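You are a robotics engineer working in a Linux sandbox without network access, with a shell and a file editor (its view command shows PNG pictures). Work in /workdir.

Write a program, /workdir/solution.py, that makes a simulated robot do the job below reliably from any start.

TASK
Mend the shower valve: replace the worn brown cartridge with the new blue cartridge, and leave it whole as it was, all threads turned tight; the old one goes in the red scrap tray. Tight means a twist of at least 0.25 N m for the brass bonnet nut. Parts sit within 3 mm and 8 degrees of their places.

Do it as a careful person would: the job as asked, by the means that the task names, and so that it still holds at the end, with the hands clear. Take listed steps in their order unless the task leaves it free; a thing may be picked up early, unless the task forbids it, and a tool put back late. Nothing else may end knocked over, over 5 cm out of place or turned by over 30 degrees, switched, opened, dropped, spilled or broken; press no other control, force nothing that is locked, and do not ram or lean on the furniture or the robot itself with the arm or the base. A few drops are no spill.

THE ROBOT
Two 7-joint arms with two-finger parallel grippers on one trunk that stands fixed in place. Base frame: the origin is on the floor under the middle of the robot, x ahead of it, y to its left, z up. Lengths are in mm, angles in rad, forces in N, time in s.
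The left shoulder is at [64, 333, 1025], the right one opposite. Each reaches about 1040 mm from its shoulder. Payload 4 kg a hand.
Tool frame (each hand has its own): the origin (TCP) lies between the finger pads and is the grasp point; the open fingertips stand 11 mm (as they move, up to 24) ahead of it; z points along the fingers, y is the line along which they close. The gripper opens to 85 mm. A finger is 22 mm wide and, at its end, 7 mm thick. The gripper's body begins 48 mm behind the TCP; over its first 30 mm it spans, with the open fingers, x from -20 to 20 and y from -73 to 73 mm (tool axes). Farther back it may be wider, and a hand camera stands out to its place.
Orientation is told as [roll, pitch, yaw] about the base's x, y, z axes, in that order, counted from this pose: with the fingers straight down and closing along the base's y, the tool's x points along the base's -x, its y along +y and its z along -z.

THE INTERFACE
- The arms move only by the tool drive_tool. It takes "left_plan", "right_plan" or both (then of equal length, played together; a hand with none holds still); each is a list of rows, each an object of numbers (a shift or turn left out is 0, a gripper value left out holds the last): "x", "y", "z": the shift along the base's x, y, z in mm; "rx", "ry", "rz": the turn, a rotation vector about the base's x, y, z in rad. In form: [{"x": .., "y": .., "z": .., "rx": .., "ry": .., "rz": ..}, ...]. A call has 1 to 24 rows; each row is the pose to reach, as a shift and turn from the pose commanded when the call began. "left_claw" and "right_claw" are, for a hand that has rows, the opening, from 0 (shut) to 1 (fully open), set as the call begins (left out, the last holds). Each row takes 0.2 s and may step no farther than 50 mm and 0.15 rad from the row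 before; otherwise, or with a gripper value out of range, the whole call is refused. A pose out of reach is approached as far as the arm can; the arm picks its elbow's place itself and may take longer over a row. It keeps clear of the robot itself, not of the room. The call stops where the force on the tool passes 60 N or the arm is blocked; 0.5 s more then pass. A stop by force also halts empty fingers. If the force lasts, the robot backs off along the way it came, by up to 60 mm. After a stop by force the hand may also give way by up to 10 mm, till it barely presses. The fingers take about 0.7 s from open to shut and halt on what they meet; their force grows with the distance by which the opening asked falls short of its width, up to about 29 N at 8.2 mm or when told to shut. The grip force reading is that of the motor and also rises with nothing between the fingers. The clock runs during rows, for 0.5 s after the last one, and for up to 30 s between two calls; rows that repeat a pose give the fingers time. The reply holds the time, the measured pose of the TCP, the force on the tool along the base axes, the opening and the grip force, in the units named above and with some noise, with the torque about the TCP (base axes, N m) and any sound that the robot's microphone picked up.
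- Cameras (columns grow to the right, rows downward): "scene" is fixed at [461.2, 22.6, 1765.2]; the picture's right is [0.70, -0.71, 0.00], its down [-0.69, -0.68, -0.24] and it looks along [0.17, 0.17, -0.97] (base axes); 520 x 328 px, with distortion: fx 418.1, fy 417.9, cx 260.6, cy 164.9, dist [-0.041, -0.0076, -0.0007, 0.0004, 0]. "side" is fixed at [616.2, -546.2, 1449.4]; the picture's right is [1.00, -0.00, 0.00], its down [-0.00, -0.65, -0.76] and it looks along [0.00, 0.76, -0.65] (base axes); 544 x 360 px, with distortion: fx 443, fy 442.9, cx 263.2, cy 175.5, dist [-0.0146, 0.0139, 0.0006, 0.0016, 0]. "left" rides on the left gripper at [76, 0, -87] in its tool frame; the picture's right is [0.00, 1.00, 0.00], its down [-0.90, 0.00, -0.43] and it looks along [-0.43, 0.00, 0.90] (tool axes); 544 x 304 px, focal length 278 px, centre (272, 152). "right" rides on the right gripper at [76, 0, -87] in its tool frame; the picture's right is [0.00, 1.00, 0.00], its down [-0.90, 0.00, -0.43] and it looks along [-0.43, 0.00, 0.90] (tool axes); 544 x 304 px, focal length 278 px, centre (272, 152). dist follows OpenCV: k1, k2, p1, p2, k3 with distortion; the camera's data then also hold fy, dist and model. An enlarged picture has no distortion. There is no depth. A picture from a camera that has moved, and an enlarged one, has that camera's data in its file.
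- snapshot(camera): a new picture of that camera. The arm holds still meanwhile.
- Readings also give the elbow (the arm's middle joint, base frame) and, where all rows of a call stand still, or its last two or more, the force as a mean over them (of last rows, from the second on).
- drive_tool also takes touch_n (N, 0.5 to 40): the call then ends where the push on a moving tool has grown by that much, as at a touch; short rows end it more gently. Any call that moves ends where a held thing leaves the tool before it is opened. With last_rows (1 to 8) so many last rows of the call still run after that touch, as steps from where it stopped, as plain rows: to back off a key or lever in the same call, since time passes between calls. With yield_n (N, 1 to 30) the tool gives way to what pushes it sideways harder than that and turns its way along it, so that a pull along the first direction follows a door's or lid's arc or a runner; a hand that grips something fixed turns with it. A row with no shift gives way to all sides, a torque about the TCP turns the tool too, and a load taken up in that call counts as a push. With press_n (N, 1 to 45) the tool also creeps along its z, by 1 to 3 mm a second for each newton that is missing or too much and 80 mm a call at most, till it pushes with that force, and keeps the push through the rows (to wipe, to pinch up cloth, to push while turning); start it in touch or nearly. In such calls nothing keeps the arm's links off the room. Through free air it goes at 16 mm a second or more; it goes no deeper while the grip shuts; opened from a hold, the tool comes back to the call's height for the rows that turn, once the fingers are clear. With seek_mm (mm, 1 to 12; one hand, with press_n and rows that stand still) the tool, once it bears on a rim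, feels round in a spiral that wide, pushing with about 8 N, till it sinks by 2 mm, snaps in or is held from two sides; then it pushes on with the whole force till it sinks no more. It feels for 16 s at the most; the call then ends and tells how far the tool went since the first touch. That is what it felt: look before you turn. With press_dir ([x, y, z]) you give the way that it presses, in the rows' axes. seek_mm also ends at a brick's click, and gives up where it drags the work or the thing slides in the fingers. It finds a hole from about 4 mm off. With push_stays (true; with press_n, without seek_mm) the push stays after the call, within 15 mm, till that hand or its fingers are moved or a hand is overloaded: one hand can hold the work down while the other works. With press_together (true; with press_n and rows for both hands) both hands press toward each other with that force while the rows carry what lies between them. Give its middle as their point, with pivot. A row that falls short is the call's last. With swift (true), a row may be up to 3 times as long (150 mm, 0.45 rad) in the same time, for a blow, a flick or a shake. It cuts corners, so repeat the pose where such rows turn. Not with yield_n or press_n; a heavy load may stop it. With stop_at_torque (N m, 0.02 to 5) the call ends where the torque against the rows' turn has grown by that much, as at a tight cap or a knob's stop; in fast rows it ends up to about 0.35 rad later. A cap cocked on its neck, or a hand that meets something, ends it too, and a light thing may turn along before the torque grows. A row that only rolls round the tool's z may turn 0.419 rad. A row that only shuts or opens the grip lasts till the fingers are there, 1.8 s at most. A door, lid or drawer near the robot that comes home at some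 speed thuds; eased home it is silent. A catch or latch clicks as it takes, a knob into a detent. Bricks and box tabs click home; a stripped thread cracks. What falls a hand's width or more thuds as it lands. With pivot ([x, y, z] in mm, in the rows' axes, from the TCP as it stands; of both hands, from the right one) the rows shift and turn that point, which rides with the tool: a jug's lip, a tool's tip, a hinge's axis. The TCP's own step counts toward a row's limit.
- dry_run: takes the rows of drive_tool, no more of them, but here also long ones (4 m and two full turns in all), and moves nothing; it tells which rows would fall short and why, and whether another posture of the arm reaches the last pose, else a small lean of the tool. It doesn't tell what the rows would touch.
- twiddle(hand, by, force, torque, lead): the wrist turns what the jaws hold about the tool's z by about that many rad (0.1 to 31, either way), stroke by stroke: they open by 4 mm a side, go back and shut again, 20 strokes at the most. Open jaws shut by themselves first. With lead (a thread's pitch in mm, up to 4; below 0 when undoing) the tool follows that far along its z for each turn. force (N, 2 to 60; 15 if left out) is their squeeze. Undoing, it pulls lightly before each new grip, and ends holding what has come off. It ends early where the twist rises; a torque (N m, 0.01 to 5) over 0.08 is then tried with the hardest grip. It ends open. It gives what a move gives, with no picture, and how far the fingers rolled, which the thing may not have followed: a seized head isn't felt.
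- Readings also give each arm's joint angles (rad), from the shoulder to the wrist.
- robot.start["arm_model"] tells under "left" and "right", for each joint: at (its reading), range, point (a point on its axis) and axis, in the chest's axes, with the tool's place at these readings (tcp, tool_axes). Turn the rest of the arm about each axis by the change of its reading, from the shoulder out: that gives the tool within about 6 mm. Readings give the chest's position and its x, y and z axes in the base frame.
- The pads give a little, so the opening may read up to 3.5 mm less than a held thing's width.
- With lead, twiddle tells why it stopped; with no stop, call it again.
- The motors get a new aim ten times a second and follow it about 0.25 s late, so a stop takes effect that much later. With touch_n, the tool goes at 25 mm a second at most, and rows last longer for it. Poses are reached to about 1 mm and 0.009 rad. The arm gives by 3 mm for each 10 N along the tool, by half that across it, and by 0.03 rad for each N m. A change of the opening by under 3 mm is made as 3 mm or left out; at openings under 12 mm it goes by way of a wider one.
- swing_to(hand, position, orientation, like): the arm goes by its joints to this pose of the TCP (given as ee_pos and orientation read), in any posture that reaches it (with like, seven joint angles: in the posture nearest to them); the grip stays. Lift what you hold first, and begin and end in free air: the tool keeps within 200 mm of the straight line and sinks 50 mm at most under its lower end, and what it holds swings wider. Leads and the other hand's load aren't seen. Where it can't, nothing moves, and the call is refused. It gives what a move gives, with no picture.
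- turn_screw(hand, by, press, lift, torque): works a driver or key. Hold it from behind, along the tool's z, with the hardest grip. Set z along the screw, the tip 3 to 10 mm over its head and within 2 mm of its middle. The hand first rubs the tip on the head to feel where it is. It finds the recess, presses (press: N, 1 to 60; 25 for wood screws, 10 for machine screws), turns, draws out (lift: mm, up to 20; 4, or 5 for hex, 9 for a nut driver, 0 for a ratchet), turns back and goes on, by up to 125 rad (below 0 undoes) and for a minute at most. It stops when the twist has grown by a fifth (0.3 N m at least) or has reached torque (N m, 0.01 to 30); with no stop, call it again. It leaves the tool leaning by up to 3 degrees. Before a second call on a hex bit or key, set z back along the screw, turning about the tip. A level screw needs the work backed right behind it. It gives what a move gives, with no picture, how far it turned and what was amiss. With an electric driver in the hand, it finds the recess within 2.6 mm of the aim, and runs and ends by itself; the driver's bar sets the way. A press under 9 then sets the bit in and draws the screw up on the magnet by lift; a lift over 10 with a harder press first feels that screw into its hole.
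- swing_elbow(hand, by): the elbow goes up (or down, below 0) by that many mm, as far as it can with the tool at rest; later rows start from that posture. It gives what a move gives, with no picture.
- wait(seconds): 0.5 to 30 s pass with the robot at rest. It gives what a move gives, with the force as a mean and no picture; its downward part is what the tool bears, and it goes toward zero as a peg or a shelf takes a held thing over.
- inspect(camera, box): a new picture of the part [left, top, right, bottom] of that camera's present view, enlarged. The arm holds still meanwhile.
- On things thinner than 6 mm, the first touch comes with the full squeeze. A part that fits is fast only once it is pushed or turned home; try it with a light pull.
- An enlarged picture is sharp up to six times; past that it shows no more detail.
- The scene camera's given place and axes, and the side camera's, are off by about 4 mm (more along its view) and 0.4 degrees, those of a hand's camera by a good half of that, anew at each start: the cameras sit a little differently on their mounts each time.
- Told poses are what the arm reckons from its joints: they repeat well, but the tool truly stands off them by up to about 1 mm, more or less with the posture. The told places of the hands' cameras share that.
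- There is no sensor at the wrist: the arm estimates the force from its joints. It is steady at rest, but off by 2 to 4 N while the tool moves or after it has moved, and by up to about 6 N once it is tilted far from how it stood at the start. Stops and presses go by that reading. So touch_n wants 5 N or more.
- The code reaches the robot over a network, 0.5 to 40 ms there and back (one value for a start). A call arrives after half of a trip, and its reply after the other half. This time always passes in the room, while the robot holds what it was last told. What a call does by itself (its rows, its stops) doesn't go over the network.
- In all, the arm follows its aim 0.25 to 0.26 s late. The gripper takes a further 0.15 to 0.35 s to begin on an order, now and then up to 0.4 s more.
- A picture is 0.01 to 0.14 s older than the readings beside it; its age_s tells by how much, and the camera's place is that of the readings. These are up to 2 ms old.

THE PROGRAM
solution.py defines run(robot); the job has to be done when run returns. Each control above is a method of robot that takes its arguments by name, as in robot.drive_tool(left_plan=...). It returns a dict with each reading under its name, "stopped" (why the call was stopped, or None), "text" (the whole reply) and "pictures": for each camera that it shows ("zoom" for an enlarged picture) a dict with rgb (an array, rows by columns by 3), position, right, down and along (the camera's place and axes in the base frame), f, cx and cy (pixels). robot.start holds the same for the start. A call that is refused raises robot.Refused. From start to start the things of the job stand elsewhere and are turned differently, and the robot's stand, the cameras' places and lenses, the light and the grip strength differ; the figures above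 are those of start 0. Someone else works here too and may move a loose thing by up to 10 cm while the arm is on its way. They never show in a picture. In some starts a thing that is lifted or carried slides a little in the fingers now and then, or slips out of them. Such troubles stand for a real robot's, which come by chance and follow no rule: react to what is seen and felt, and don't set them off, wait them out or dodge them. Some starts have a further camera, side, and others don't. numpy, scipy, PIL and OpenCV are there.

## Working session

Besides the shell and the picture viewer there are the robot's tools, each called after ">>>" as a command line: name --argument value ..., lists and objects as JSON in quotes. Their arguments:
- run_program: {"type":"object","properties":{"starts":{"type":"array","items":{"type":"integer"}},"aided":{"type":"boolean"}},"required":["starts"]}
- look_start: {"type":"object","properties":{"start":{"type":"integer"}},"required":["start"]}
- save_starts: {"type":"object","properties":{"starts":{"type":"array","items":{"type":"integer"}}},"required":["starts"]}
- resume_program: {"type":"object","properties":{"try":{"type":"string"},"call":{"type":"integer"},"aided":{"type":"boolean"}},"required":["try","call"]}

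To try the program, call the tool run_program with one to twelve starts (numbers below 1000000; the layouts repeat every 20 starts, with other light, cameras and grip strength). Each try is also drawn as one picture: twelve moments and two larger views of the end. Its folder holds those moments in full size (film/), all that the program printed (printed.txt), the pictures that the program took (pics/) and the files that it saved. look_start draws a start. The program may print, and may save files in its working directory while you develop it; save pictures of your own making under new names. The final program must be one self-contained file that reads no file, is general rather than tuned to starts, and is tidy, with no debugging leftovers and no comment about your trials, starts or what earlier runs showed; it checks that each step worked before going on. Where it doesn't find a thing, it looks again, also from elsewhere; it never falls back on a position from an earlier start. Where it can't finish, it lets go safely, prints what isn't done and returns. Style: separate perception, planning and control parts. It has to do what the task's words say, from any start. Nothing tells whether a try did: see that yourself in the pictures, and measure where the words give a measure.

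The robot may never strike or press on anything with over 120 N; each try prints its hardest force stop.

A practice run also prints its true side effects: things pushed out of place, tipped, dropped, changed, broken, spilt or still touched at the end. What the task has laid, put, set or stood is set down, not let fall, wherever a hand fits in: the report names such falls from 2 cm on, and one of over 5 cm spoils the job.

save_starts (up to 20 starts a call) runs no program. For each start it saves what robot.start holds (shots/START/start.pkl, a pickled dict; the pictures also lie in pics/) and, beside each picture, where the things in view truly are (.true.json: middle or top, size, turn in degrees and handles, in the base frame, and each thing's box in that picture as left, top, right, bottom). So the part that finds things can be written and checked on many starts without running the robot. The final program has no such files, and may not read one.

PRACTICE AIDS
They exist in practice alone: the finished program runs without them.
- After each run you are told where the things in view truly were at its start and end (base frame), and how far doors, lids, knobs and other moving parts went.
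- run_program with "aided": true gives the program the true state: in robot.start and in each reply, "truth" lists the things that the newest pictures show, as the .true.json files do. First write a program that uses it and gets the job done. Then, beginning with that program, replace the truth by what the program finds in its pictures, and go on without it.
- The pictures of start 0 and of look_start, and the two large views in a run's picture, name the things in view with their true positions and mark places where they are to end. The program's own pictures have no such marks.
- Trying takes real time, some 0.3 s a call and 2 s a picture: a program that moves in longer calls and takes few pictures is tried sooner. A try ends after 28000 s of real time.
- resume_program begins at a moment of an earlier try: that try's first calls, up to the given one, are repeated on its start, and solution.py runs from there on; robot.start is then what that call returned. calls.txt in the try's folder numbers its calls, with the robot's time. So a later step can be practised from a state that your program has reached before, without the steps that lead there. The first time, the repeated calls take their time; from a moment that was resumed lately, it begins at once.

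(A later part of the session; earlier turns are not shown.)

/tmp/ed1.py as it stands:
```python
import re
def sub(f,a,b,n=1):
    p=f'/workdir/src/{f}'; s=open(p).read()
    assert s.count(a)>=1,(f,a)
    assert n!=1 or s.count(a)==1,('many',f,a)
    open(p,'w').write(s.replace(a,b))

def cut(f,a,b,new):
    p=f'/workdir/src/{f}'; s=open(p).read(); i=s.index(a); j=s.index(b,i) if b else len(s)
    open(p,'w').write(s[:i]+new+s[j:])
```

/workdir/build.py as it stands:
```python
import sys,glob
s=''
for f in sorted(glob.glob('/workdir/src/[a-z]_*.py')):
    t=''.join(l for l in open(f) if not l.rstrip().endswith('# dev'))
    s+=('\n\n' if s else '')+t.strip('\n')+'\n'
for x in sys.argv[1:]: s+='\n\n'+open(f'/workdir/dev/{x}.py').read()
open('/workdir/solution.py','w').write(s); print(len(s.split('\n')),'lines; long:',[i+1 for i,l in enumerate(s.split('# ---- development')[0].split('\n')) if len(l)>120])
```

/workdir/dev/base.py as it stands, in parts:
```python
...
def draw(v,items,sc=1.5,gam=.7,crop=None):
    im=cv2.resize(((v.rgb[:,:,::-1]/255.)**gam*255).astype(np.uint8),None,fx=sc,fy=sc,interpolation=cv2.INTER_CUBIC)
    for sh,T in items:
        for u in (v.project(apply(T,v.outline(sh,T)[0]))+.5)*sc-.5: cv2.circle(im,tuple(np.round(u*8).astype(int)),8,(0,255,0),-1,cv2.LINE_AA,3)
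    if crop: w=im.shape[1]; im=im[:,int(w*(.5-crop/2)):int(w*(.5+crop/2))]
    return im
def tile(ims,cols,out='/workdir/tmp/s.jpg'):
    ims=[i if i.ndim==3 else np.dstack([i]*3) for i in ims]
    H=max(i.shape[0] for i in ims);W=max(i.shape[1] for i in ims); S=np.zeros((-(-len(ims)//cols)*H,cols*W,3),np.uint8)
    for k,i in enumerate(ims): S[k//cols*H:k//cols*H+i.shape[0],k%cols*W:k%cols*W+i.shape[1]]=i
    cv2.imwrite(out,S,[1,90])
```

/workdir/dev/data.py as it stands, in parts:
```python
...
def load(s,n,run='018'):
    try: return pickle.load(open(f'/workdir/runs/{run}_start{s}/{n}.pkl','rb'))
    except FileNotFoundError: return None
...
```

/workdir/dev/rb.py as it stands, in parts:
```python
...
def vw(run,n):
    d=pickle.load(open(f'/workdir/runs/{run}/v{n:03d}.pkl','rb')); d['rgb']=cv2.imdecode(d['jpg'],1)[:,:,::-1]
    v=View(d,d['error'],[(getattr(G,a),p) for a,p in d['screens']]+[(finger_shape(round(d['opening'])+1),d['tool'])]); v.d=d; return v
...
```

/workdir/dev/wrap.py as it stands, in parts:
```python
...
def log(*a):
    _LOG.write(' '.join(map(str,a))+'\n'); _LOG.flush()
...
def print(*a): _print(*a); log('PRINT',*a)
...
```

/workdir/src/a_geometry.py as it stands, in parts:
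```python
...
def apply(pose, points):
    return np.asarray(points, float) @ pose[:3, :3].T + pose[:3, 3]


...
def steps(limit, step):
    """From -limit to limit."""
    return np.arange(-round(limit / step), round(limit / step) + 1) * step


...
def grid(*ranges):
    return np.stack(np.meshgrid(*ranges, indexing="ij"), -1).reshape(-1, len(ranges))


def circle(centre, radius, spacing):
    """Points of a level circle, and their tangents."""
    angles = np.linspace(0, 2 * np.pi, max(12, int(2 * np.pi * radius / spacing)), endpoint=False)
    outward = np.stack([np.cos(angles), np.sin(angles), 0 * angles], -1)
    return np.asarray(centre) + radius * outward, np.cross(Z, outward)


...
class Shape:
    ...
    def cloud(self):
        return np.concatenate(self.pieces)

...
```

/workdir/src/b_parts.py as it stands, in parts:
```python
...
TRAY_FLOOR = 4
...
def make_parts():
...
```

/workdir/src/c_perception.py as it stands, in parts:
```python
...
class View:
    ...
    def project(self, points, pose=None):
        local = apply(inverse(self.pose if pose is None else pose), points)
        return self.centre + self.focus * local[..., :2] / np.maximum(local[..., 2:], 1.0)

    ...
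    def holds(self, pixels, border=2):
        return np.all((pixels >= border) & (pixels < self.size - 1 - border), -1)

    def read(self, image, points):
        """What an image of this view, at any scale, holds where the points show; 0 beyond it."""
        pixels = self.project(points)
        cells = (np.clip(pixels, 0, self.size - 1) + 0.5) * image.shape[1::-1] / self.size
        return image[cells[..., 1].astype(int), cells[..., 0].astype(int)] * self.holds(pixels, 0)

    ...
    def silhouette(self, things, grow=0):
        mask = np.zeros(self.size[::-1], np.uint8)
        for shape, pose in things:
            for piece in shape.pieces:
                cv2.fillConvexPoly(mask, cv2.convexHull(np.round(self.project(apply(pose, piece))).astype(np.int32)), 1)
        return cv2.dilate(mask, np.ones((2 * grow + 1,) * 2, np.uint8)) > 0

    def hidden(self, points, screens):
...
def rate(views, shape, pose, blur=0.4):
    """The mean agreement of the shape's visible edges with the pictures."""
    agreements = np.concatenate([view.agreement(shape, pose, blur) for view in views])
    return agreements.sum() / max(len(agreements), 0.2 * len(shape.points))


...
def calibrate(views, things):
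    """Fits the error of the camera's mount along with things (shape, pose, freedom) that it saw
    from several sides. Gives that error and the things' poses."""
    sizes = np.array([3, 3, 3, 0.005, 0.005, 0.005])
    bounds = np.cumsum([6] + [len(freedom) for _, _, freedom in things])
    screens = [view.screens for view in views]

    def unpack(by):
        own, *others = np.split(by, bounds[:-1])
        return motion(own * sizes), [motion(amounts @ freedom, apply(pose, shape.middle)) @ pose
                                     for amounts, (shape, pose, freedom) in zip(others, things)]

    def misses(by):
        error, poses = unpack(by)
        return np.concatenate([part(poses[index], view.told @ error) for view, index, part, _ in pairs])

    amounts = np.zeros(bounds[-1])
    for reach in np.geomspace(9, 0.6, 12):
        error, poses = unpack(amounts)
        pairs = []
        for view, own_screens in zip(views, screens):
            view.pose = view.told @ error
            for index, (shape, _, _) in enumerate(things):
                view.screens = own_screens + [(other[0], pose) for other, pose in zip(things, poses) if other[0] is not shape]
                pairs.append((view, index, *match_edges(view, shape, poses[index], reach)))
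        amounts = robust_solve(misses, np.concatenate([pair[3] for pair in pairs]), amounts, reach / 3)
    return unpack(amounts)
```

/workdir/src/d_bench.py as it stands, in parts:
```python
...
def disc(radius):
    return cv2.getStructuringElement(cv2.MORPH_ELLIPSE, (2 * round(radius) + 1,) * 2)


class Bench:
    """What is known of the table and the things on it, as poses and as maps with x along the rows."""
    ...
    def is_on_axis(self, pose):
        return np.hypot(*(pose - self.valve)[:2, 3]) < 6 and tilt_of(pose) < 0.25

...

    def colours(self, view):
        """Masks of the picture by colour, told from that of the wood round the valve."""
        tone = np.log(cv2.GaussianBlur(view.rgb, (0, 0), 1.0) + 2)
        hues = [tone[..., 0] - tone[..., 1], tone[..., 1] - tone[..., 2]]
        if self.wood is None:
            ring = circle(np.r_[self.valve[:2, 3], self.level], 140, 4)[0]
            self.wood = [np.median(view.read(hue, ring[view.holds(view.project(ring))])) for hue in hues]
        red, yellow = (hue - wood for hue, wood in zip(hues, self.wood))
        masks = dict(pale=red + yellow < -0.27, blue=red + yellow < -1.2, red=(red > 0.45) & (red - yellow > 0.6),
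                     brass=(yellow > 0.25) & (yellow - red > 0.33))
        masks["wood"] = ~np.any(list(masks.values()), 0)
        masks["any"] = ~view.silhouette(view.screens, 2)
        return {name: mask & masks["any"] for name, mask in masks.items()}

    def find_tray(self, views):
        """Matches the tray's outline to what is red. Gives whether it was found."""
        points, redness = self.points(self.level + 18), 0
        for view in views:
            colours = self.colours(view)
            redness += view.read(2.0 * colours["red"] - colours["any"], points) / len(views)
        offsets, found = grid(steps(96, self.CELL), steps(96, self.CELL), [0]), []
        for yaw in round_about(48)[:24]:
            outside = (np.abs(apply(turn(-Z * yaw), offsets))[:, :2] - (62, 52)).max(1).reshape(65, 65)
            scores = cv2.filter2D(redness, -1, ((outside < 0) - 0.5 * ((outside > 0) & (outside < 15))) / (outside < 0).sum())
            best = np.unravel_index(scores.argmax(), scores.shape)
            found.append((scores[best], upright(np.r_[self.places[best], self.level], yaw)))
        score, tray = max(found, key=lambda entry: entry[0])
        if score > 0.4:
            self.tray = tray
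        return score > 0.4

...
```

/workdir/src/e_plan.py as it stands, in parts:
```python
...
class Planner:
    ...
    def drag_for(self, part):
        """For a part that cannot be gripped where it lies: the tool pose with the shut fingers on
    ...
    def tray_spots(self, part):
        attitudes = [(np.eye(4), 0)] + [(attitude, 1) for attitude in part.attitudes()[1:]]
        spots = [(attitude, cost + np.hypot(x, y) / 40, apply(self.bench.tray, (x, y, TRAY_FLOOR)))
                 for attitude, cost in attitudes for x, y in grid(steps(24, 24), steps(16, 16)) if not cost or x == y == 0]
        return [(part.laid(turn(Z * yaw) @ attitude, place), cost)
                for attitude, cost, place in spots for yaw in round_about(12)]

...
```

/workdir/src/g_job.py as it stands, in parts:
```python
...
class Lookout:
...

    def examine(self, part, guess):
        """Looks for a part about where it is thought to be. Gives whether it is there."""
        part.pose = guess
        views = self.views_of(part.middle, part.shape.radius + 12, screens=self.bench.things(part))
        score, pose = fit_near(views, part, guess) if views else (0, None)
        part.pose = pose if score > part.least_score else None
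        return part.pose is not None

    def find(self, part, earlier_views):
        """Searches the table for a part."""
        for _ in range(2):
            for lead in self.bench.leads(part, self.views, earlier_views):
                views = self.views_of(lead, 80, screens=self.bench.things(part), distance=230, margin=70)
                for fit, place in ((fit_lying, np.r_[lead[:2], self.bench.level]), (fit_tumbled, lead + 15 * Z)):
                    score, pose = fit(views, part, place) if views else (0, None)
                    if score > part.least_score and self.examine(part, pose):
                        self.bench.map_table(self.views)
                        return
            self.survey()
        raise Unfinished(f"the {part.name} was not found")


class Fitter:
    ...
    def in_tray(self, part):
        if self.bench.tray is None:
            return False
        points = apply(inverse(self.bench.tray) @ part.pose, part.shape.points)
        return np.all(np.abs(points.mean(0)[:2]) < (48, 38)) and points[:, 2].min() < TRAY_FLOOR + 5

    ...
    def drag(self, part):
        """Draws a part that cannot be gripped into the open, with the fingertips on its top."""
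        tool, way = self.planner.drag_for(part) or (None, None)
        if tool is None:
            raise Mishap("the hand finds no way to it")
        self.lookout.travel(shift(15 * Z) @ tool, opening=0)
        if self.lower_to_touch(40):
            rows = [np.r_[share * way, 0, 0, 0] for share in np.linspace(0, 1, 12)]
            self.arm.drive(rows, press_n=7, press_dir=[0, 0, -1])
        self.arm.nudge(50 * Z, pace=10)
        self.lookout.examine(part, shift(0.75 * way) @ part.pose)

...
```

```bash
cd /workdir; python3 build.py; python3 dev/story.py '026_*' | cut -c1-900; cat dev/t_mc.py
```

```text
1667 lines; long: [554, 709, 993]
## 026_start21
trim plate c51: DROP[548 216 910] N22(.05 t0 ERR35 T28) L26(.24 t2 ERR20 T28) T26(.87 t27) N28(.90 t27) N33(.88 t0)
sleeve c103: !the part slipped out of the fingers. N38(.79 t0) DROP[440 116 818] N44(.19 t1 ERR13 T0) L48(.79 t0) N50(.80 t0)
bonnet nut c153: DROP[508 84 920] N56(.07 t1 ERR61 T90) L60(.67 t90) N62(.74 t89) detour N67(.82 t0)
old cartridge c268: DROP[546 109 947] N73(.09 t20 ERR93 T90) L77(.68 t0 ERR225 T90) N79(.70 t0 ERR225 T90) !the part slipped out of the fingers. N83(.10 t1 ERR196 T90) L87(.50 t89 ERR233 T90) N89(.52 t88 ERR233 T90) detourNone drag N91(.58 t87 ERR216 T90) detour !it lies too awkwardly in the hand. N98(.65 t88 ERR201 T90) N106(.70 t0 ERR136 T90)
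new cartridge c386: L110(.70 t0) N112(.69 t0) detourNone drag N114(.07 t2 ERR36 T90) L118(.66 t89) N120(.70 t89) detourNone drag !the hand finds no way to it. N122(.70 t89) detourNone drag !the hand finds no way to it. N126(.70 t89) detourNone drag !the hand finds no way to it. N130(.70 t89) detourNone drag !the hand finds no way to it. N134(.68 t90) detourNone drag !the hand finds no way to it. N138(.70 t89) detourNone drag !the hand finds no way to it. N142(.70 t89) detourNone drag !the hand finds no way to it. N146(.72 t89) detourNone drag !the hand finds no way to it. N150(.70 t89) detourNone drag !the hand finds no way to it.
PRINT Stopped: the new cartridge could not be brought to its place. Not done: fit the new cartridge; fit the b
END 500 994.7
## 026_start25
handle c29: DROP[508 15 831] N15(.30 t3 ERR5 T90) L19(.51 t89) N21(.65 t87) detour N26(.65 t9 ERR4 T17) N33(.78 t0)
trim plate c108: DROP[571 284 883] N39(.37 t20 ERR16 T3) L43(.94 t2) N45(.90 t2)
sleeve c142: DROP[655 144 872] N51(.05 t20 ERR60 T180) L55(.81 t179) N57(.82 t179) detour N62(.83 t179) detour N69(.70 t96) N76(.78 t0)
old cartridge c329: DROP[544 159 926] N89(.14 t2 ERR124 T90) L93(.67 t0 ERR195 T90) N95(.70 t0 ERR196 T90) N101(.75 t0 ERR145 T90)
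new cartridge c382: L105(.75 t0) N107(.76 t0) detour DROP[599 -54 902] N111(.18 t21 ERR94 T78) L115(.63 t81) N117(.72 t77) detourNone drag N119(.08 t80 ERR29 T78) L123(.50 t87 ERR6 T78) N125(.75 t79) detourNone drag N127(.72 t78) detourNone drag N131(.37 t79 ERR7 T90) L135(.70 t90) N137(.74 t89) detourNone drag N139(.58 t90) detourNone drag N143(.00 t88 ERR13 T90) L147(.65 t90) N149(.69 t90) detourNone drag N151(.34 t90 ERR10 T90) L155(.60 t90) N157(.68 t89) detourNone drag N159(.71 t88) detourNone drag N163(.73 t89) detourNone drag N167(.74 t88)
PRINT Stopped: the new cartridge could not be brought to its place. Not done: fit the new cartridge; fit the b
END 567 1172.9
## 026_start28
handle c28: DROP[699 229 843] N15(.14 t3 ERR23 T21) L19(.53 t171 ERR11 T21) N21(.38 t168 ERR10 T21) T19(.77 t19) N23(.71 t21) N28(.70 t0)
trim plate c88: DROP[624 206 942] N34(.08 t21 ERR84 T3) L38(.85 t2) N40(.81 t2)
old cartridge c229: DROP[614 -50 877] N61(.02 t0 ERR46 T75) L65(.53 t0 ERR196 T75) N67(.57 t0 ERR196 T75) N73(.59 t0 ERR33 T75)
new cartridge c281: L77(.53 t1 ERR8 T0) N79(.50 t0 ERR10 T0) detourNone drag !the hand finds no way to it. N81(.57 t0 ERR5 T0) detourNone drag !the hand finds no way to it. N85(.60 t0) detourNone drag !the hand finds no way to it. N89(.66 t0) detour DROP[543 43 869] N95(.02 t19 ERR160 T90) L99(.18 t93 ERR288 T90) T99(.32 t74 ERR293 T90) L101(.55 t90) N103(.55 t90) detour !the camera does not show how it lies in the hand. !the camera does not show how it lies in the hand. N109(.04 t1 ERR75 T90) L113(.52 t88) N115(.57 t88) detour N120(.52 t89) detour !it lies too awkwardly in the hand. N127(.58 t90) detour N134(.59 t0) N141(.63 t1)
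bonnet nut c481: DROP[549 292 788] N147(.05 t2 ERR36 T0) L151(.65 t0) N153(.64 t0) N158(.48 t0) L162(.26 t91 ERR162 T0) T162(.44 t79 ERR132 T0) L164(.30 t89 ERR67 T0) T164(.58 t3) N166(.53 t0)
sleeve c565: DROP[540 9 818] N172(.00 t0 ERR54 T96) L176(.57 t94) N178(.53 t96) N183(.69 t0)
handle c652: DROP[733 304 780] N196(.43 t4 ERR7 T17) L200(.44 t176 ERR5 T17) T200(.73 t16) N202(.73 t16) N207(.63 t1)
END 712 1527.0
## 026_start30
handle c28: DROP[536 141 921] N15(.06 t1 ERR824 T90) L19(.21 t177 ERR742 T90) T19(.25 t50 ERR744 T90) L21(.29 t176 ERR745 T90) T21(.29 t110 ERR748 T90) L23(.29 t88 ERR735 T90) T23(.29 t110 ERR797 T90) L25(.30 t176 ERR746 T90) T25(.31 t105 ERR723 T90) L29(.25 t176 ERR744 T90) T29(.26 t125 ERR798 T90) L31(.32 t175 ERR746 T90) T31(.29 t91 ERR774 T90) L33(.28 t93 ERR738 T90) T33(.27 t113 ERR730 T90) L35(.28 t99 ERR742 T90) T35(.26 t98 ERR724 T90)
PRINT Stopped: the handle was not found. Not done: take off the handle; take off the trim plate; take off the 
END 103 355.1
## 026_start32
handle c28: DROP[482 158 925] N15(.10 t3 ERR98 T180) L19(.82 t179 ERR3 T180) N21(.75 t178) detour N26(.83 t179 ERR3 T180) detour N33(.81 t179 ERR4 T180) detour detour N44(.56 t9 ERR6 T17) N52(.78 t0)
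trim plate c159: DROP[543 231 857] N58(.91 t1 ERR4 T1)
sleeve c184: DROP[560 17 838] N66(.00 t1 ERR70 T96) L70(.60 t94 ERR3 T96) N72(.56 t94) N77(.71 t0 ERR4 T0)
new cartridge c350: L96(.68 t0 ERR4 T0) N98(.73 t0 ERR5 T0) DROP[523 111 930] N102(.19 t2 ERR178 T90) L106(.61 t90 ERR4 T90) N108(.61 t90) detourNone drag N110(.35 t92 ERR4 T90) L114(.60 t89 ERR3 T90) N116(.61 t90) detour N121(.05 t89 ERR32 T90) L125(.57 t90 ERR5 T90) N127(.63 t89 ERR4 T90) detour detour N133(.69 t0 ERR3 T0) N140(.71 t0 ERR4 T0) N147(.73 t1 ERR4 T0)
bonnet nut c536: !it is no longer where it was. L154(.75 t0 ERR4 T0) N156(.74 t0 ERR4 T0) DROP[478 124 924] N160(.29 t1 ERR493 T111) L164(.33 t90 ERR424 T111) T164(.32 t88 ERR423 T111) L166(.20 t90 ERR429 T111) T166(.25 t92 ERR425 T111) L168(.40 t88 ERR427 T111) T168(.36 t168 ERR482 T111) L170(.38 t86 ERR426 T111) T170(.22 t106 ERR482 T111) L174(.25 t87 ERR428 T111) T174(.36 t99 ERR427 T111) L176(.20 t92 ERR428 T111) T176(.24 t93 ERR431 T111) L178(.43 t92 ERR429 T111) T178(.34 t87 ERR474 T111) L180(.16 t92 ERR427 T111) T180(.33 t143 ERR487 T111)
PRINT Stopped: the bonnet nut was not found. Not done: fit the bonnet nut; fit the sleeve; fit the trim plate;
END 627 1225.4
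## 026_start37
handle c27: DROP[717 339 817] N15(.72 t0)
trim plate c55: DROP[581 174 923] N23(.01 t0 ERR151 T180) L27(.86 t179) N29(.92 t179) detourNone drag N31(.91 t179 ERR6 T180) detourNone drag N35(.92 t179 ERR6 T180) detourNone drag N39(.88 t179) detourNone drag N43(.87 t179) detourNone drag N47(.92 t179) detourNone drag N51(.88 t179) detourNone drag N55(.91 t179) detourNone drag N59(.88 t179) detourNone drag N63(.91 t179)
PRINT Stopped: the trim plate could not be brought to its place. Not done: take off the trim plate; take off t
END 207 379.2
from rb import *
from multiprocessing import Pool
def state(run):
    # the state when the nut has been parked
    fs=[f for f in sorted(glob.glob(f'/workdir/runs/{run}/f*_near.pkl')) if pickle.load(open(f,'rb'))[2]=='new cartridge']
    n=int(fs[0][-12:-9]); sv=[k for k in range(n,0,-1) if vw(run,k).focus<300 and not vw(run,k).d['screens']][:2]
    return bench_at(run,n,sv)
def one(a):
    run,pi,seed=a; rng=np.random.default_rng(seed); b,_,P,vs=state(run); part=b.parts[pi]; out=[]; home=part.pose[:3,3].copy()
    for att in range(1,len(part.attitudes()) if pi else 2):
      for k in range(N if pi!=5 else 1+N//2):
        h=b.heights(part,widen=0)
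        while True:
            pl=b.valve[:3,3]+rng.uniform(0,1.1)*(home-b.valve[:3,3])+rng.normal(0,45,3); pl[2]=b.level
            T=part.laid(turn(Z*rng.uniform(0,2*np.pi))@part.attitudes()[att],pl)
            if b.clearance(h,part.shape.cloud,[T])[0]>-.5 and b.table[b.cells(apply(T,part.shape.points))].all(): break
        part.pose=T; hist=''; t0=time.time()
        for step in range(6):
            if P.grip_for(part,P.seats(part),[]) is not None: hist+='S'; break
            d=P.detour_for(part,[])
            if d is None and hist.count('D')<2 and (dr:=P.drag_for(part)): hist+='D'; part.pose=shift(.7*dr[1])@part.pose; continue
            if d is None: hist+='X' if np.isfinite(P.takings(part,[])[1]).any() else 'N'; break
            q=P.placing(part,*d); hist+=f'{np.degrees(tilt_of(q)):.0f}>'
            part.pose=part.laid(pose_of(part.settled(q)[:3,:3]),np.r_[apply(q,part.shape.middle)[:2],b.level]) if tilt_of(q)<.9 else q
        out.append((part.name,att,hist,np.round(pl-b.valve[:3,3])[:2],time.time()-t0,run))
    return out
N=int(sys.argv[1]); runs=['023_start0','023_start3','022_start4','023_start7']
for pi in map(int,sys.argv[2:]):
    R=sum(Pool(2).map(one,[(r,pi,i) for i,r in enumerate(runs)]),[])
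    for att in sorted({r[1] for r in R}):
        print(R[0][0],att,' '.join(r[2]+(f'({r[3][0]:.0f},{r[3][1]:.0f})' if r[2][-1]!='S' else '') for r in R if r[1]==att),'| t %.0f'%max(r[4] for r in R),flush=True)
```

View /workdir/start0/pics/000_side.png

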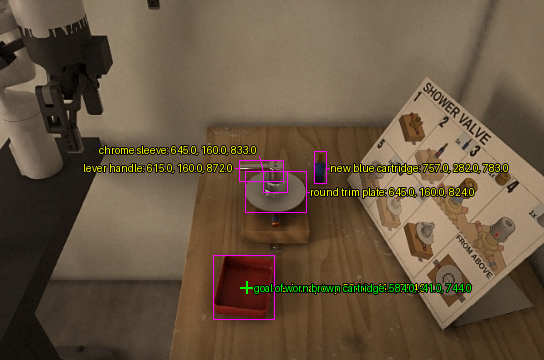

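```bash
cd /workdir/dev; cat > t_col.py <<'EOF'
from rb import *
from multiprocessing import Pool
def one(run):
    out=[]
    fs=sorted(glob.glob(f'/workdir/runs/{run}/f*_near.pkl'))
    b=None
    for f in fs:
        name,tags,pn,a,pp,pose=pickle.load(open(f,'rb'))
        vs=[vw(run,t) for t in tags]
        if b is None:
            b=Bench(vs[0].screens[0][1],make_parts())
            k=[k for k in range(4,12) if vw(run,k).focus<300][0]; b.colours(vw(run,k))
        part=[p for p in b.parts if p.name==pn][0]
        sc=rate(vs,part.shape,pose)
        if sc<part.least_score: continue
        tot={}; n=0
        for v in vs:
            m=v.silhouette([(part.shape,pose)]); c=b.colours(v)
            for k in c: tot[k]=tot.get(k,0)+(c[k]&m).sum()
        out.append((pn,run,tags[-1],{k:tot[k]/max(tot['any'],1) for k in tot},tot['any'],b.is_on_axis(pose)))
    return out
runs=[r.split('/')[-1] for r in sorted(glob.glob('/workdir/runs/02[346]_*'))]
R=sum(Pool(2).map(one,runs),[])
pickle.dump(R,open('/workdir/tmp/col.pkl','wb'))
for pn in sorted({r[0] for r in R}):
  for ax in (0,1):
    Q=[r for r in R if r[0]==pn and r[5]==ax]
    if Q: print(pn,'axis' if ax else 'table',len(Q),*[f"{k} {np.percentile([r[3][k] for r in Q],[0,10,50,90,100]).round(2)}" for k in('blue','pale','brass')])
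print([(r[1],r[2],round(r[3]['blue'],2)) for r in R if r[0].startswith('old') and r[3]['blue']>.05])
EOF
time python3 t_col.py
```

```text
bonnet nut table 22 blue [0. 0. 0. 0. 0.] pale [0.02 0.03 0.06 0.08 0.09] brass [0.8  0.81 0.83 0.86 0.86]
bonnet nut axis 15 blue [0. 0. 0. 0. 0.] pale [0. 0. 0. 0. 0.] brass [0. 0. 0. 0. 0.]
handle table 31 blue [0.   0.   0.02 0.02 0.02] pale [0.63 0.73 0.77 0.8  0.85] brass [0. 0. 0. 0. 0.]
handle axis 24 blue [0. 0. 0. 0. 0.] pale [0.87 0.88 0.91 0.92 0.93] brass [0. 0. 0. 0. 0.]
new cartridge table 49 blue [0.   0.   0.35 0.56 0.63] pale [0.   0.   0.65 0.79 0.95] brass [0.   0.   0.15 0.23 0.31]
new cartridge axis 21 blue [0. 0. 0. 0. 0.] pale [0. 0. 0. 0. 0.] brass [0.   0.48 0.7  0.84 0.94]
old cartridge table 25 blue [0.   0.   0.   0.48 0.58] pale [0.   0.   0.   0.76 0.8 ] brass [0.   0.   0.   0.21 0.74]
sleeve table 31 blue [0. 0. 0. 0. 0.] pale [0.67 0.69 0.72 0.8  0.84] brass [0. 0. 0. 0. 0.]
sleeve axis 14 blue [0. 0. 0. 0. 0.] pale [0.83 0.88 0.94 0.98 0.99] brass [0. 0. 0. 0. 0.]
trim plate table 29 blue [0. 0. 0. 0. 0.] pale [0.79 0.81 0.83 0.85 0.85] brass [0.   0.   0.   0.   0.01]
trim plate axis 14 blue [0. 0. 0. 0. 0.] pale [0.94 0.95 0.97 0.98 0.98] brass [0. 0. 0. 0. 0.]
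[('026_start21', 80, np.float64(0.39)), ('026_start21', 90, np.float64(0.51)), ('026_start21', 92, np.float64(0.53)), ('026_start21', 99, np.float64(0.58)), ('026_start25', 96, np.float64(0.45)), ('026_start28', 68, np.float64(0.42))]
real	0m15.739s
user	0m26.463s
sys	0m1.854s
```

```bash
cd /workdir/dev; grep -h -A3 "> find.*old" ../runs/026_start2[158]/log.txt | grep leads; cat > t_x.py <<'EOF'
from rb import *
ims=[]
for run,n in (('026_start21',74),('026_start25',90),('026_start28',62)):
    v=vw(run,n); b=Bench(vw(run,n-1).screens[0][1],make_parts()); c=b.colours(v)
    t=[x for x in vw(run,n+3).d['truth'] if x['name'].startswith('worn')][0]
    u=v.project(np.array(t['centre'])); print(run,v.focus,t['centre'],u)
    im=draw(v,[],sc=1.3); cv2.circle(im,tuple((u*1.3).astype(int)),30,(0,255,0),1)
    m=np.zeros_like(v.rgb,np.uint8); m[c['pale']]=200; m[c['blue']]=(255,0,0); m[c['red']]=(0,0,255); m[c['brass']]=(0,220,255)
    ims+=[im,cv2.resize(m,None,fx=1.3,fy=1.3)]
tile(ims,2)
EOF
python3 t_x.py
```

```text
  = leads [660 234 755] [411 45 755] [453 63 755] [426 99 801]
  = leads [666 273 755] [663 228 755] [546 45 818] [546 207 763]
  = leads [663 236 755] [564 23 755] [639 -22 755] [594 -19 755]
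  = leads [750 127 755] [657 -71 759] [609 -74 759] [645 109 818]
026_start21 480.8 [433.0, 55.0, 751.0] [444.65  78.69]
026_start25 480.7 [582.0, 39.0, 752.0] [215.02 -54.52]
026_start28 471.7 [641.0, -70.0, 768.0] [301.28  37.69]
numpy/_core/fromnumeric.py:3860: RuntimeWarning: Mean of empty slice.
  return _methods._mean(a, axis=axis, dtype=dtype,
numpy/_core/_methods.py:144: RuntimeWarning: invalid value encountered in divide
  ret = ret.dtype.type(ret / rcount)
```

```bash
cd /workdir/dev; cat > t_x.py <<'EOF'
from rb import *
ims=[]
for run,n in (('026_start21',77),('026_start25',93),('026_start28',65)):
    k=[k for k in range(n,0,-1) if vw(run,k).focus<300][:2]
    v=vw(run,k[1]); b=Bench(vw(run,n).screens[0][1],make_parts()); c=b.colours(v)
    t=[x for x in vw(run,n+2).d['truth'] if x['name'].startswith('worn')][0]
    u=v.project(np.array(t['centre'])); print(run,k,v.focus,t['centre'],u)
    im=draw(v,[],sc=1.3); cv2.circle(im,tuple((u*1.3).astype(int)),40,(0,255,0),1)
    m=np.zeros_like(v.rgb,np.uint8); m[c['pale']]=200; m[c['blue']]=(255,0,0); m[c['red']]=(0,0,255); m[c['brass']]=(0,220,255)
    ims+=[im,cv2.resize(m,None,fx=1.3,fy=1.3)]
tile(ims,2)
EOF
python3 t_x.py
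```

```text
026_start21 [76, 75] 278.4 [433.0, 55.0, 751.0] [261.92 198.68]
026_start25 [92, 91] 278.4 [582.0, 39.0, 752.0] [301.2  114.43]
026_start28 [64, 63] 278.4 [641.0, -70.0, 768.0] [336.15 137.65]
```

View /workdir/tmp/s.jpg

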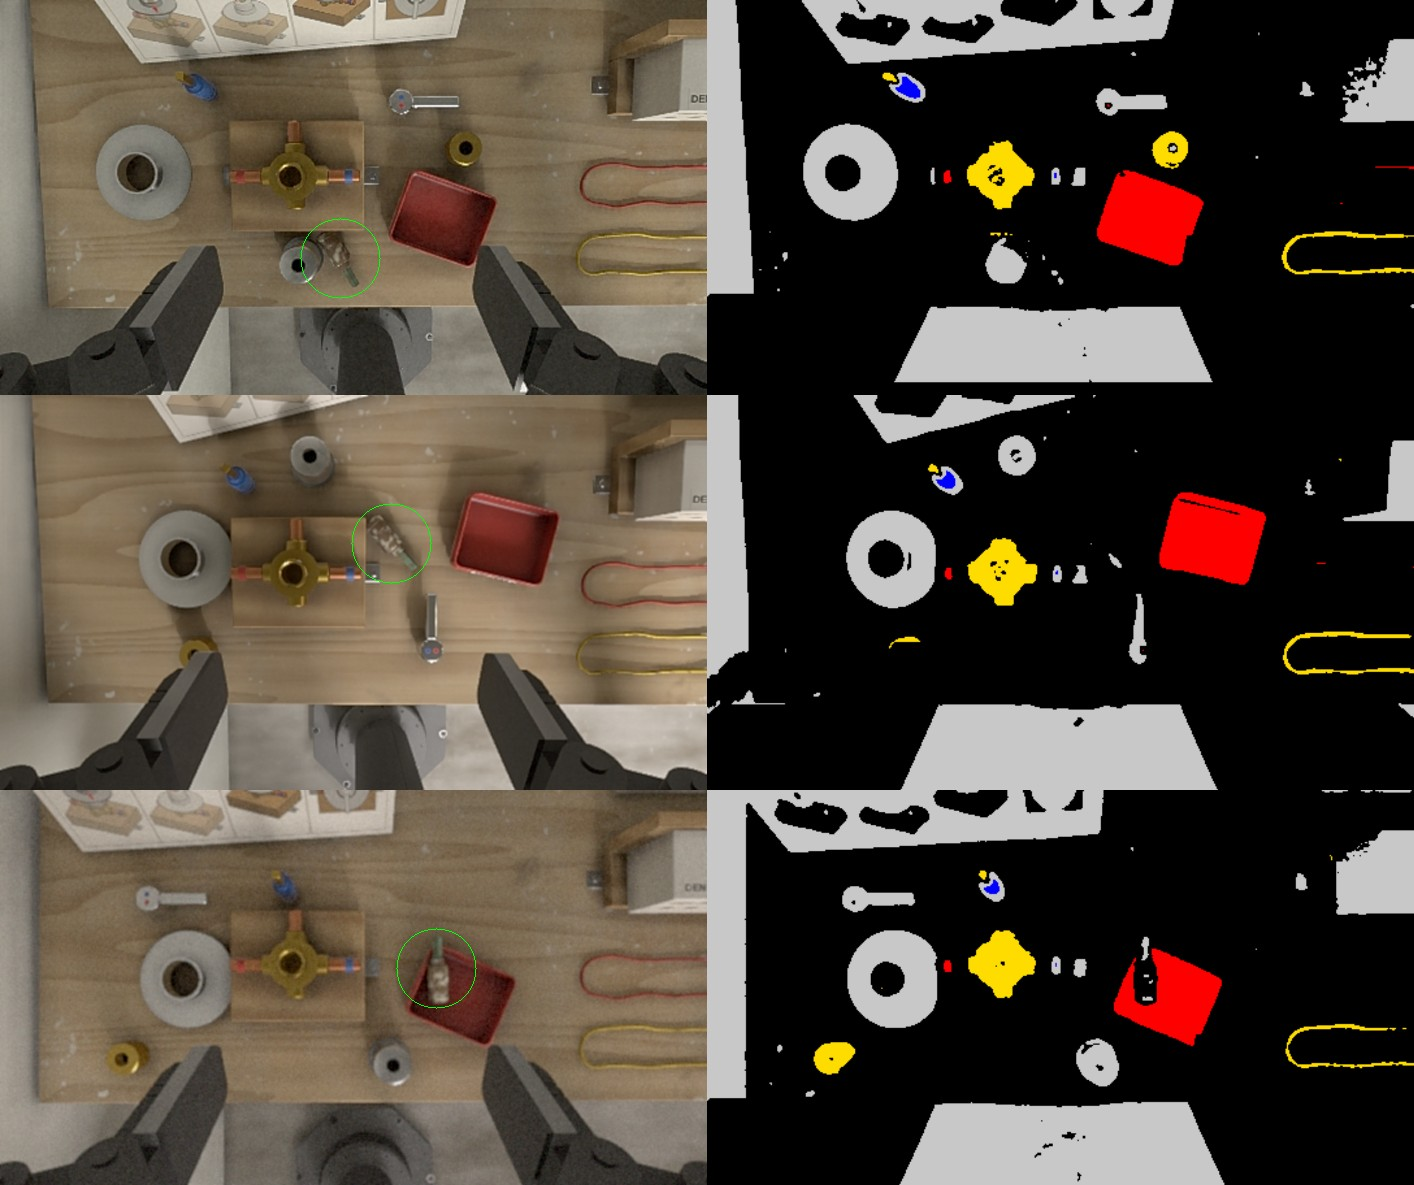

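```bash
cd /workdir; cat > /tmp/e.py <<'EOF'
exec(open('/tmp/ed1.py').read())
cut('d_bench.py','    def colours(self, view):','    def find_tray','''    def colours(self, view, screened=True):
        """Masks of the picture by colour, told from that of the wood round the valve."""
        tone = np.log(cv2.GaussianBlur(view.rgb, (0, 0), 1.0) + 2)
        hues = [tone[..., 0] - tone[..., 1], tone[..., 1] - tone[..., 2]]
        if self.wood is None:
            ring = circle(np.r_[self.valve[:2, 3], self.level], 140, 4)[0]
            self.wood = [np.median(view.read(hue, ring[view.holds(view.project(ring))])) for hue in hues]
        red, yellow = (hue - wood for hue, wood in zip(hues, self.wood))
        masks = dict(pale=red + yellow < -0.27, blue=red + yellow < -1.2, red=(red > 0.45) & (red - yellow > 0.6),
                     brass=(yellow > 0.25) & (yellow - red > 0.33))
        masks["wood"] = ~np.any(list(masks.values()), 0)
        masks["pale"] &= cv2.dilate(masks["blue"].astype(np.uint8), disc(6)) == 0
        masks["any"] = ~view.silhouette(view.screens if screened else [], 2)
        return {name: mask & masks["any"] for name, mask in masks.items()}

    def blueness(self, views, shape, pose):
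        """The share of a shape's visible surface that looks blue."""
        points, blue = apply(pose, shape.cloud[::7]), []
        for view in views:
            seen = ~view.hidden(points, [(shape, pose)] + view.screens)
            blue += list(view.read(self.colours(view, screened=False)["blue"], points[seen]))
        return sum(blue) / max(len(blue), 1)

''')
sub('d_bench.py','''            scores = cv2.filter2D(redness, -1, ((outside < 0) - 0.5 * ((outside > 0) & (outside < 15))) / (outside < 0).sum())
''','''            stamp = (outside < 0) - 0.5 * ((outside > 0) & (outside < 15))
            scores = cv2.filter2D(redness, -1, stamp / (outside < 0).sum())
''')
sub('c_perception.py','''                view.screens = own_screens + [(other[0], pose) for other, pose in zip(things, poses) if other[0] is not shape]
''','''                others = [(other[0], pose) for other, pose in zip(things, poses) if other[0] is not shape]
                view.screens = own_screens + others
''')
sub('e_plan.py','''        spots = [(attitude, cost + np.hypot(x, y) / 40, apply(self.bench.tray, (x, y, TRAY_FLOOR)))
                 for attitude, cost in attitudes for x, y in grid(steps(24, 24), steps(16, 16)) if not cost or x == y == 0]
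''','''        spots = [(attitude, cost + np.hypot(x, y) / 40, apply(self.bench.tray, (x, y, TRAY_FLOOR)))
                 for attitude, cost in attitudes for x, y in grid(steps(24, 24), steps(16, 16))
                 if not cost or x == y == 0]
''')
sub('g_job.py','''    def examine(self, part, guess):''','''    def is_shown(self, views, part, score, pose):
        """Whether a fit is good. The two cartridges differ by their colour alone."""
        if score <= part.least_score or self.bench.is_on_axis(pose):
            return score > part.least_score
        return (self.bench.blueness(views, part.shape, pose) > 0.12) == (part.colour == "blue")

    def examine(self, part, guess):''')
sub('g_job.py','''        part.pose = pose if score > part.least_score else None''','''        part.pose = pose if self.is_shown(views, part, score, pose) else None''')
sub('g_job.py','''                    if score > part.least_score and self.examine(part, pose):''','''                    if self.is_shown(views, part, score, pose) and self.examine(part, pose):''')
EOF
python3 /tmp/e.py; cd dev; python3 - <<'EOF'
s=open('t_col.py').read()
a=s.index("        tot={}"); b=s.index("    return out")
s=s[:a]+"        t0=time.process_time(); out.append((pn,run,tags[-1],{'blue':b.blueness(vs,part.shape,pose),'pale':time.process_time()-t0,'brass':0},0,b.is_on_axis(pose)))\n"+s[b:]
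open('t_col.py','w').write(s)
EOF
python3 t_col.py
```

```text
bonnet nut table 22 blue [0. 0. 0. 0. 0.] pale [0.02 0.02 0.02 0.02 0.02] brass [0. 0. 0. 0. 0.]
bonnet nut axis 15 blue [0.   0.   0.   0.   0.01] pale [0.02 0.02 0.02 0.02 0.02] brass [0. 0. 0. 0. 0.]
handle table 31 blue [0.   0.   0.01 0.01 0.01] pale [0.02 0.02 0.02 0.02 0.02] brass [0. 0. 0. 0. 0.]
handle axis 24 blue [0.01 0.01 0.01 0.01 0.01] pale [0.02 0.02 0.02 0.03 0.03] brass [0. 0. 0. 0. 0.]
new cartridge table 49 blue [0.16 0.21 0.31 0.41 0.47] pale [0.03 0.03 0.03 0.03 0.04] brass [0. 0. 0. 0. 0.]
new cartridge axis 21 blue [0.27 0.33 0.38 0.43 0.45] pale [0.03 0.03 0.03 0.03 0.03] brass [0. 0. 0. 0. 0.]
old cartridge table 25 blue [0.   0.   0.   0.34 0.41] pale [0.03 0.03 0.03 0.03 0.04] brass [0. 0. 0. 0. 0.]
sleeve table 31 blue [0. 0. 0. 0. 0.] pale [0.02 0.02 0.03 0.03 0.03] brass [0. 0. 0. 0. 0.]
sleeve axis 14 blue [0.   0.   0.01 0.01 0.01] pale [0.03 0.03 0.03 0.04 0.04] brass [0. 0. 0. 0. 0.]
trim plate table 29 blue [0. 0. 0. 0. 0.] pale [0.02 0.02 0.02 0.03 0.03] brass [0. 0. 0. 0. 0.]
trim plate axis 14 blue [0. 0. 0. 0. 0.] pale [0.03 0.03 0.03 0.04 0.04] brass [0. 0. 0. 0. 0.]
[('026_start21', 80, np.float64(0.24)), ('026_start21', 90, np.float64(0.37)), ('026_start21', 92, np.float64(0.35)), ('026_start21', 99, np.float64(0.41)), ('026_start21', 107, np.float64(0.23)), ('026_start25', 96, np.float64(0.33)), ('026_start25', 102, np.float64(0.26)), ('026_start28', 68, np.float64(0.27)), ('026_start28', 74, np.float64(0.25))]
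```

```bash
cd /workdir; cat > /tmp/e.py <<'EOF'
exec(open('/tmp/ed1.py').read())
cut('g_job.py','        if score <= part.least_score or self.bench.is_on_axis(pose):','    def examine','''        is_blue = score > part.least_score and self.bench.blueness(views, part.shape, pose) > 0.06
        return score > part.least_score and is_blue == (part.colour == "blue")

''')
sub('g_job.py','''        is_blue = score > part.least_score and self.bench.blueness(views, part.shape, pose) > 0.06
        return score > part.least_score and is_blue == (part.colour == "blue")
''','''        return (score > part.least_score
                and (self.bench.blueness(views, part.shape, pose) > 0.06) == (part.colour == "blue"))
''')
sub('g_job.py','''        tool, way = self.planner.drag_for(part) or (None, None)
        if tool is None:
''','''        tool, way = self.planner.drag_for(part) or (None, None)
        if tool is None or self.in_tray(part):
''')
EOF
python3 /tmp/e.py; python3 build.py wrap
```

```text
1757 lines; long: []
```

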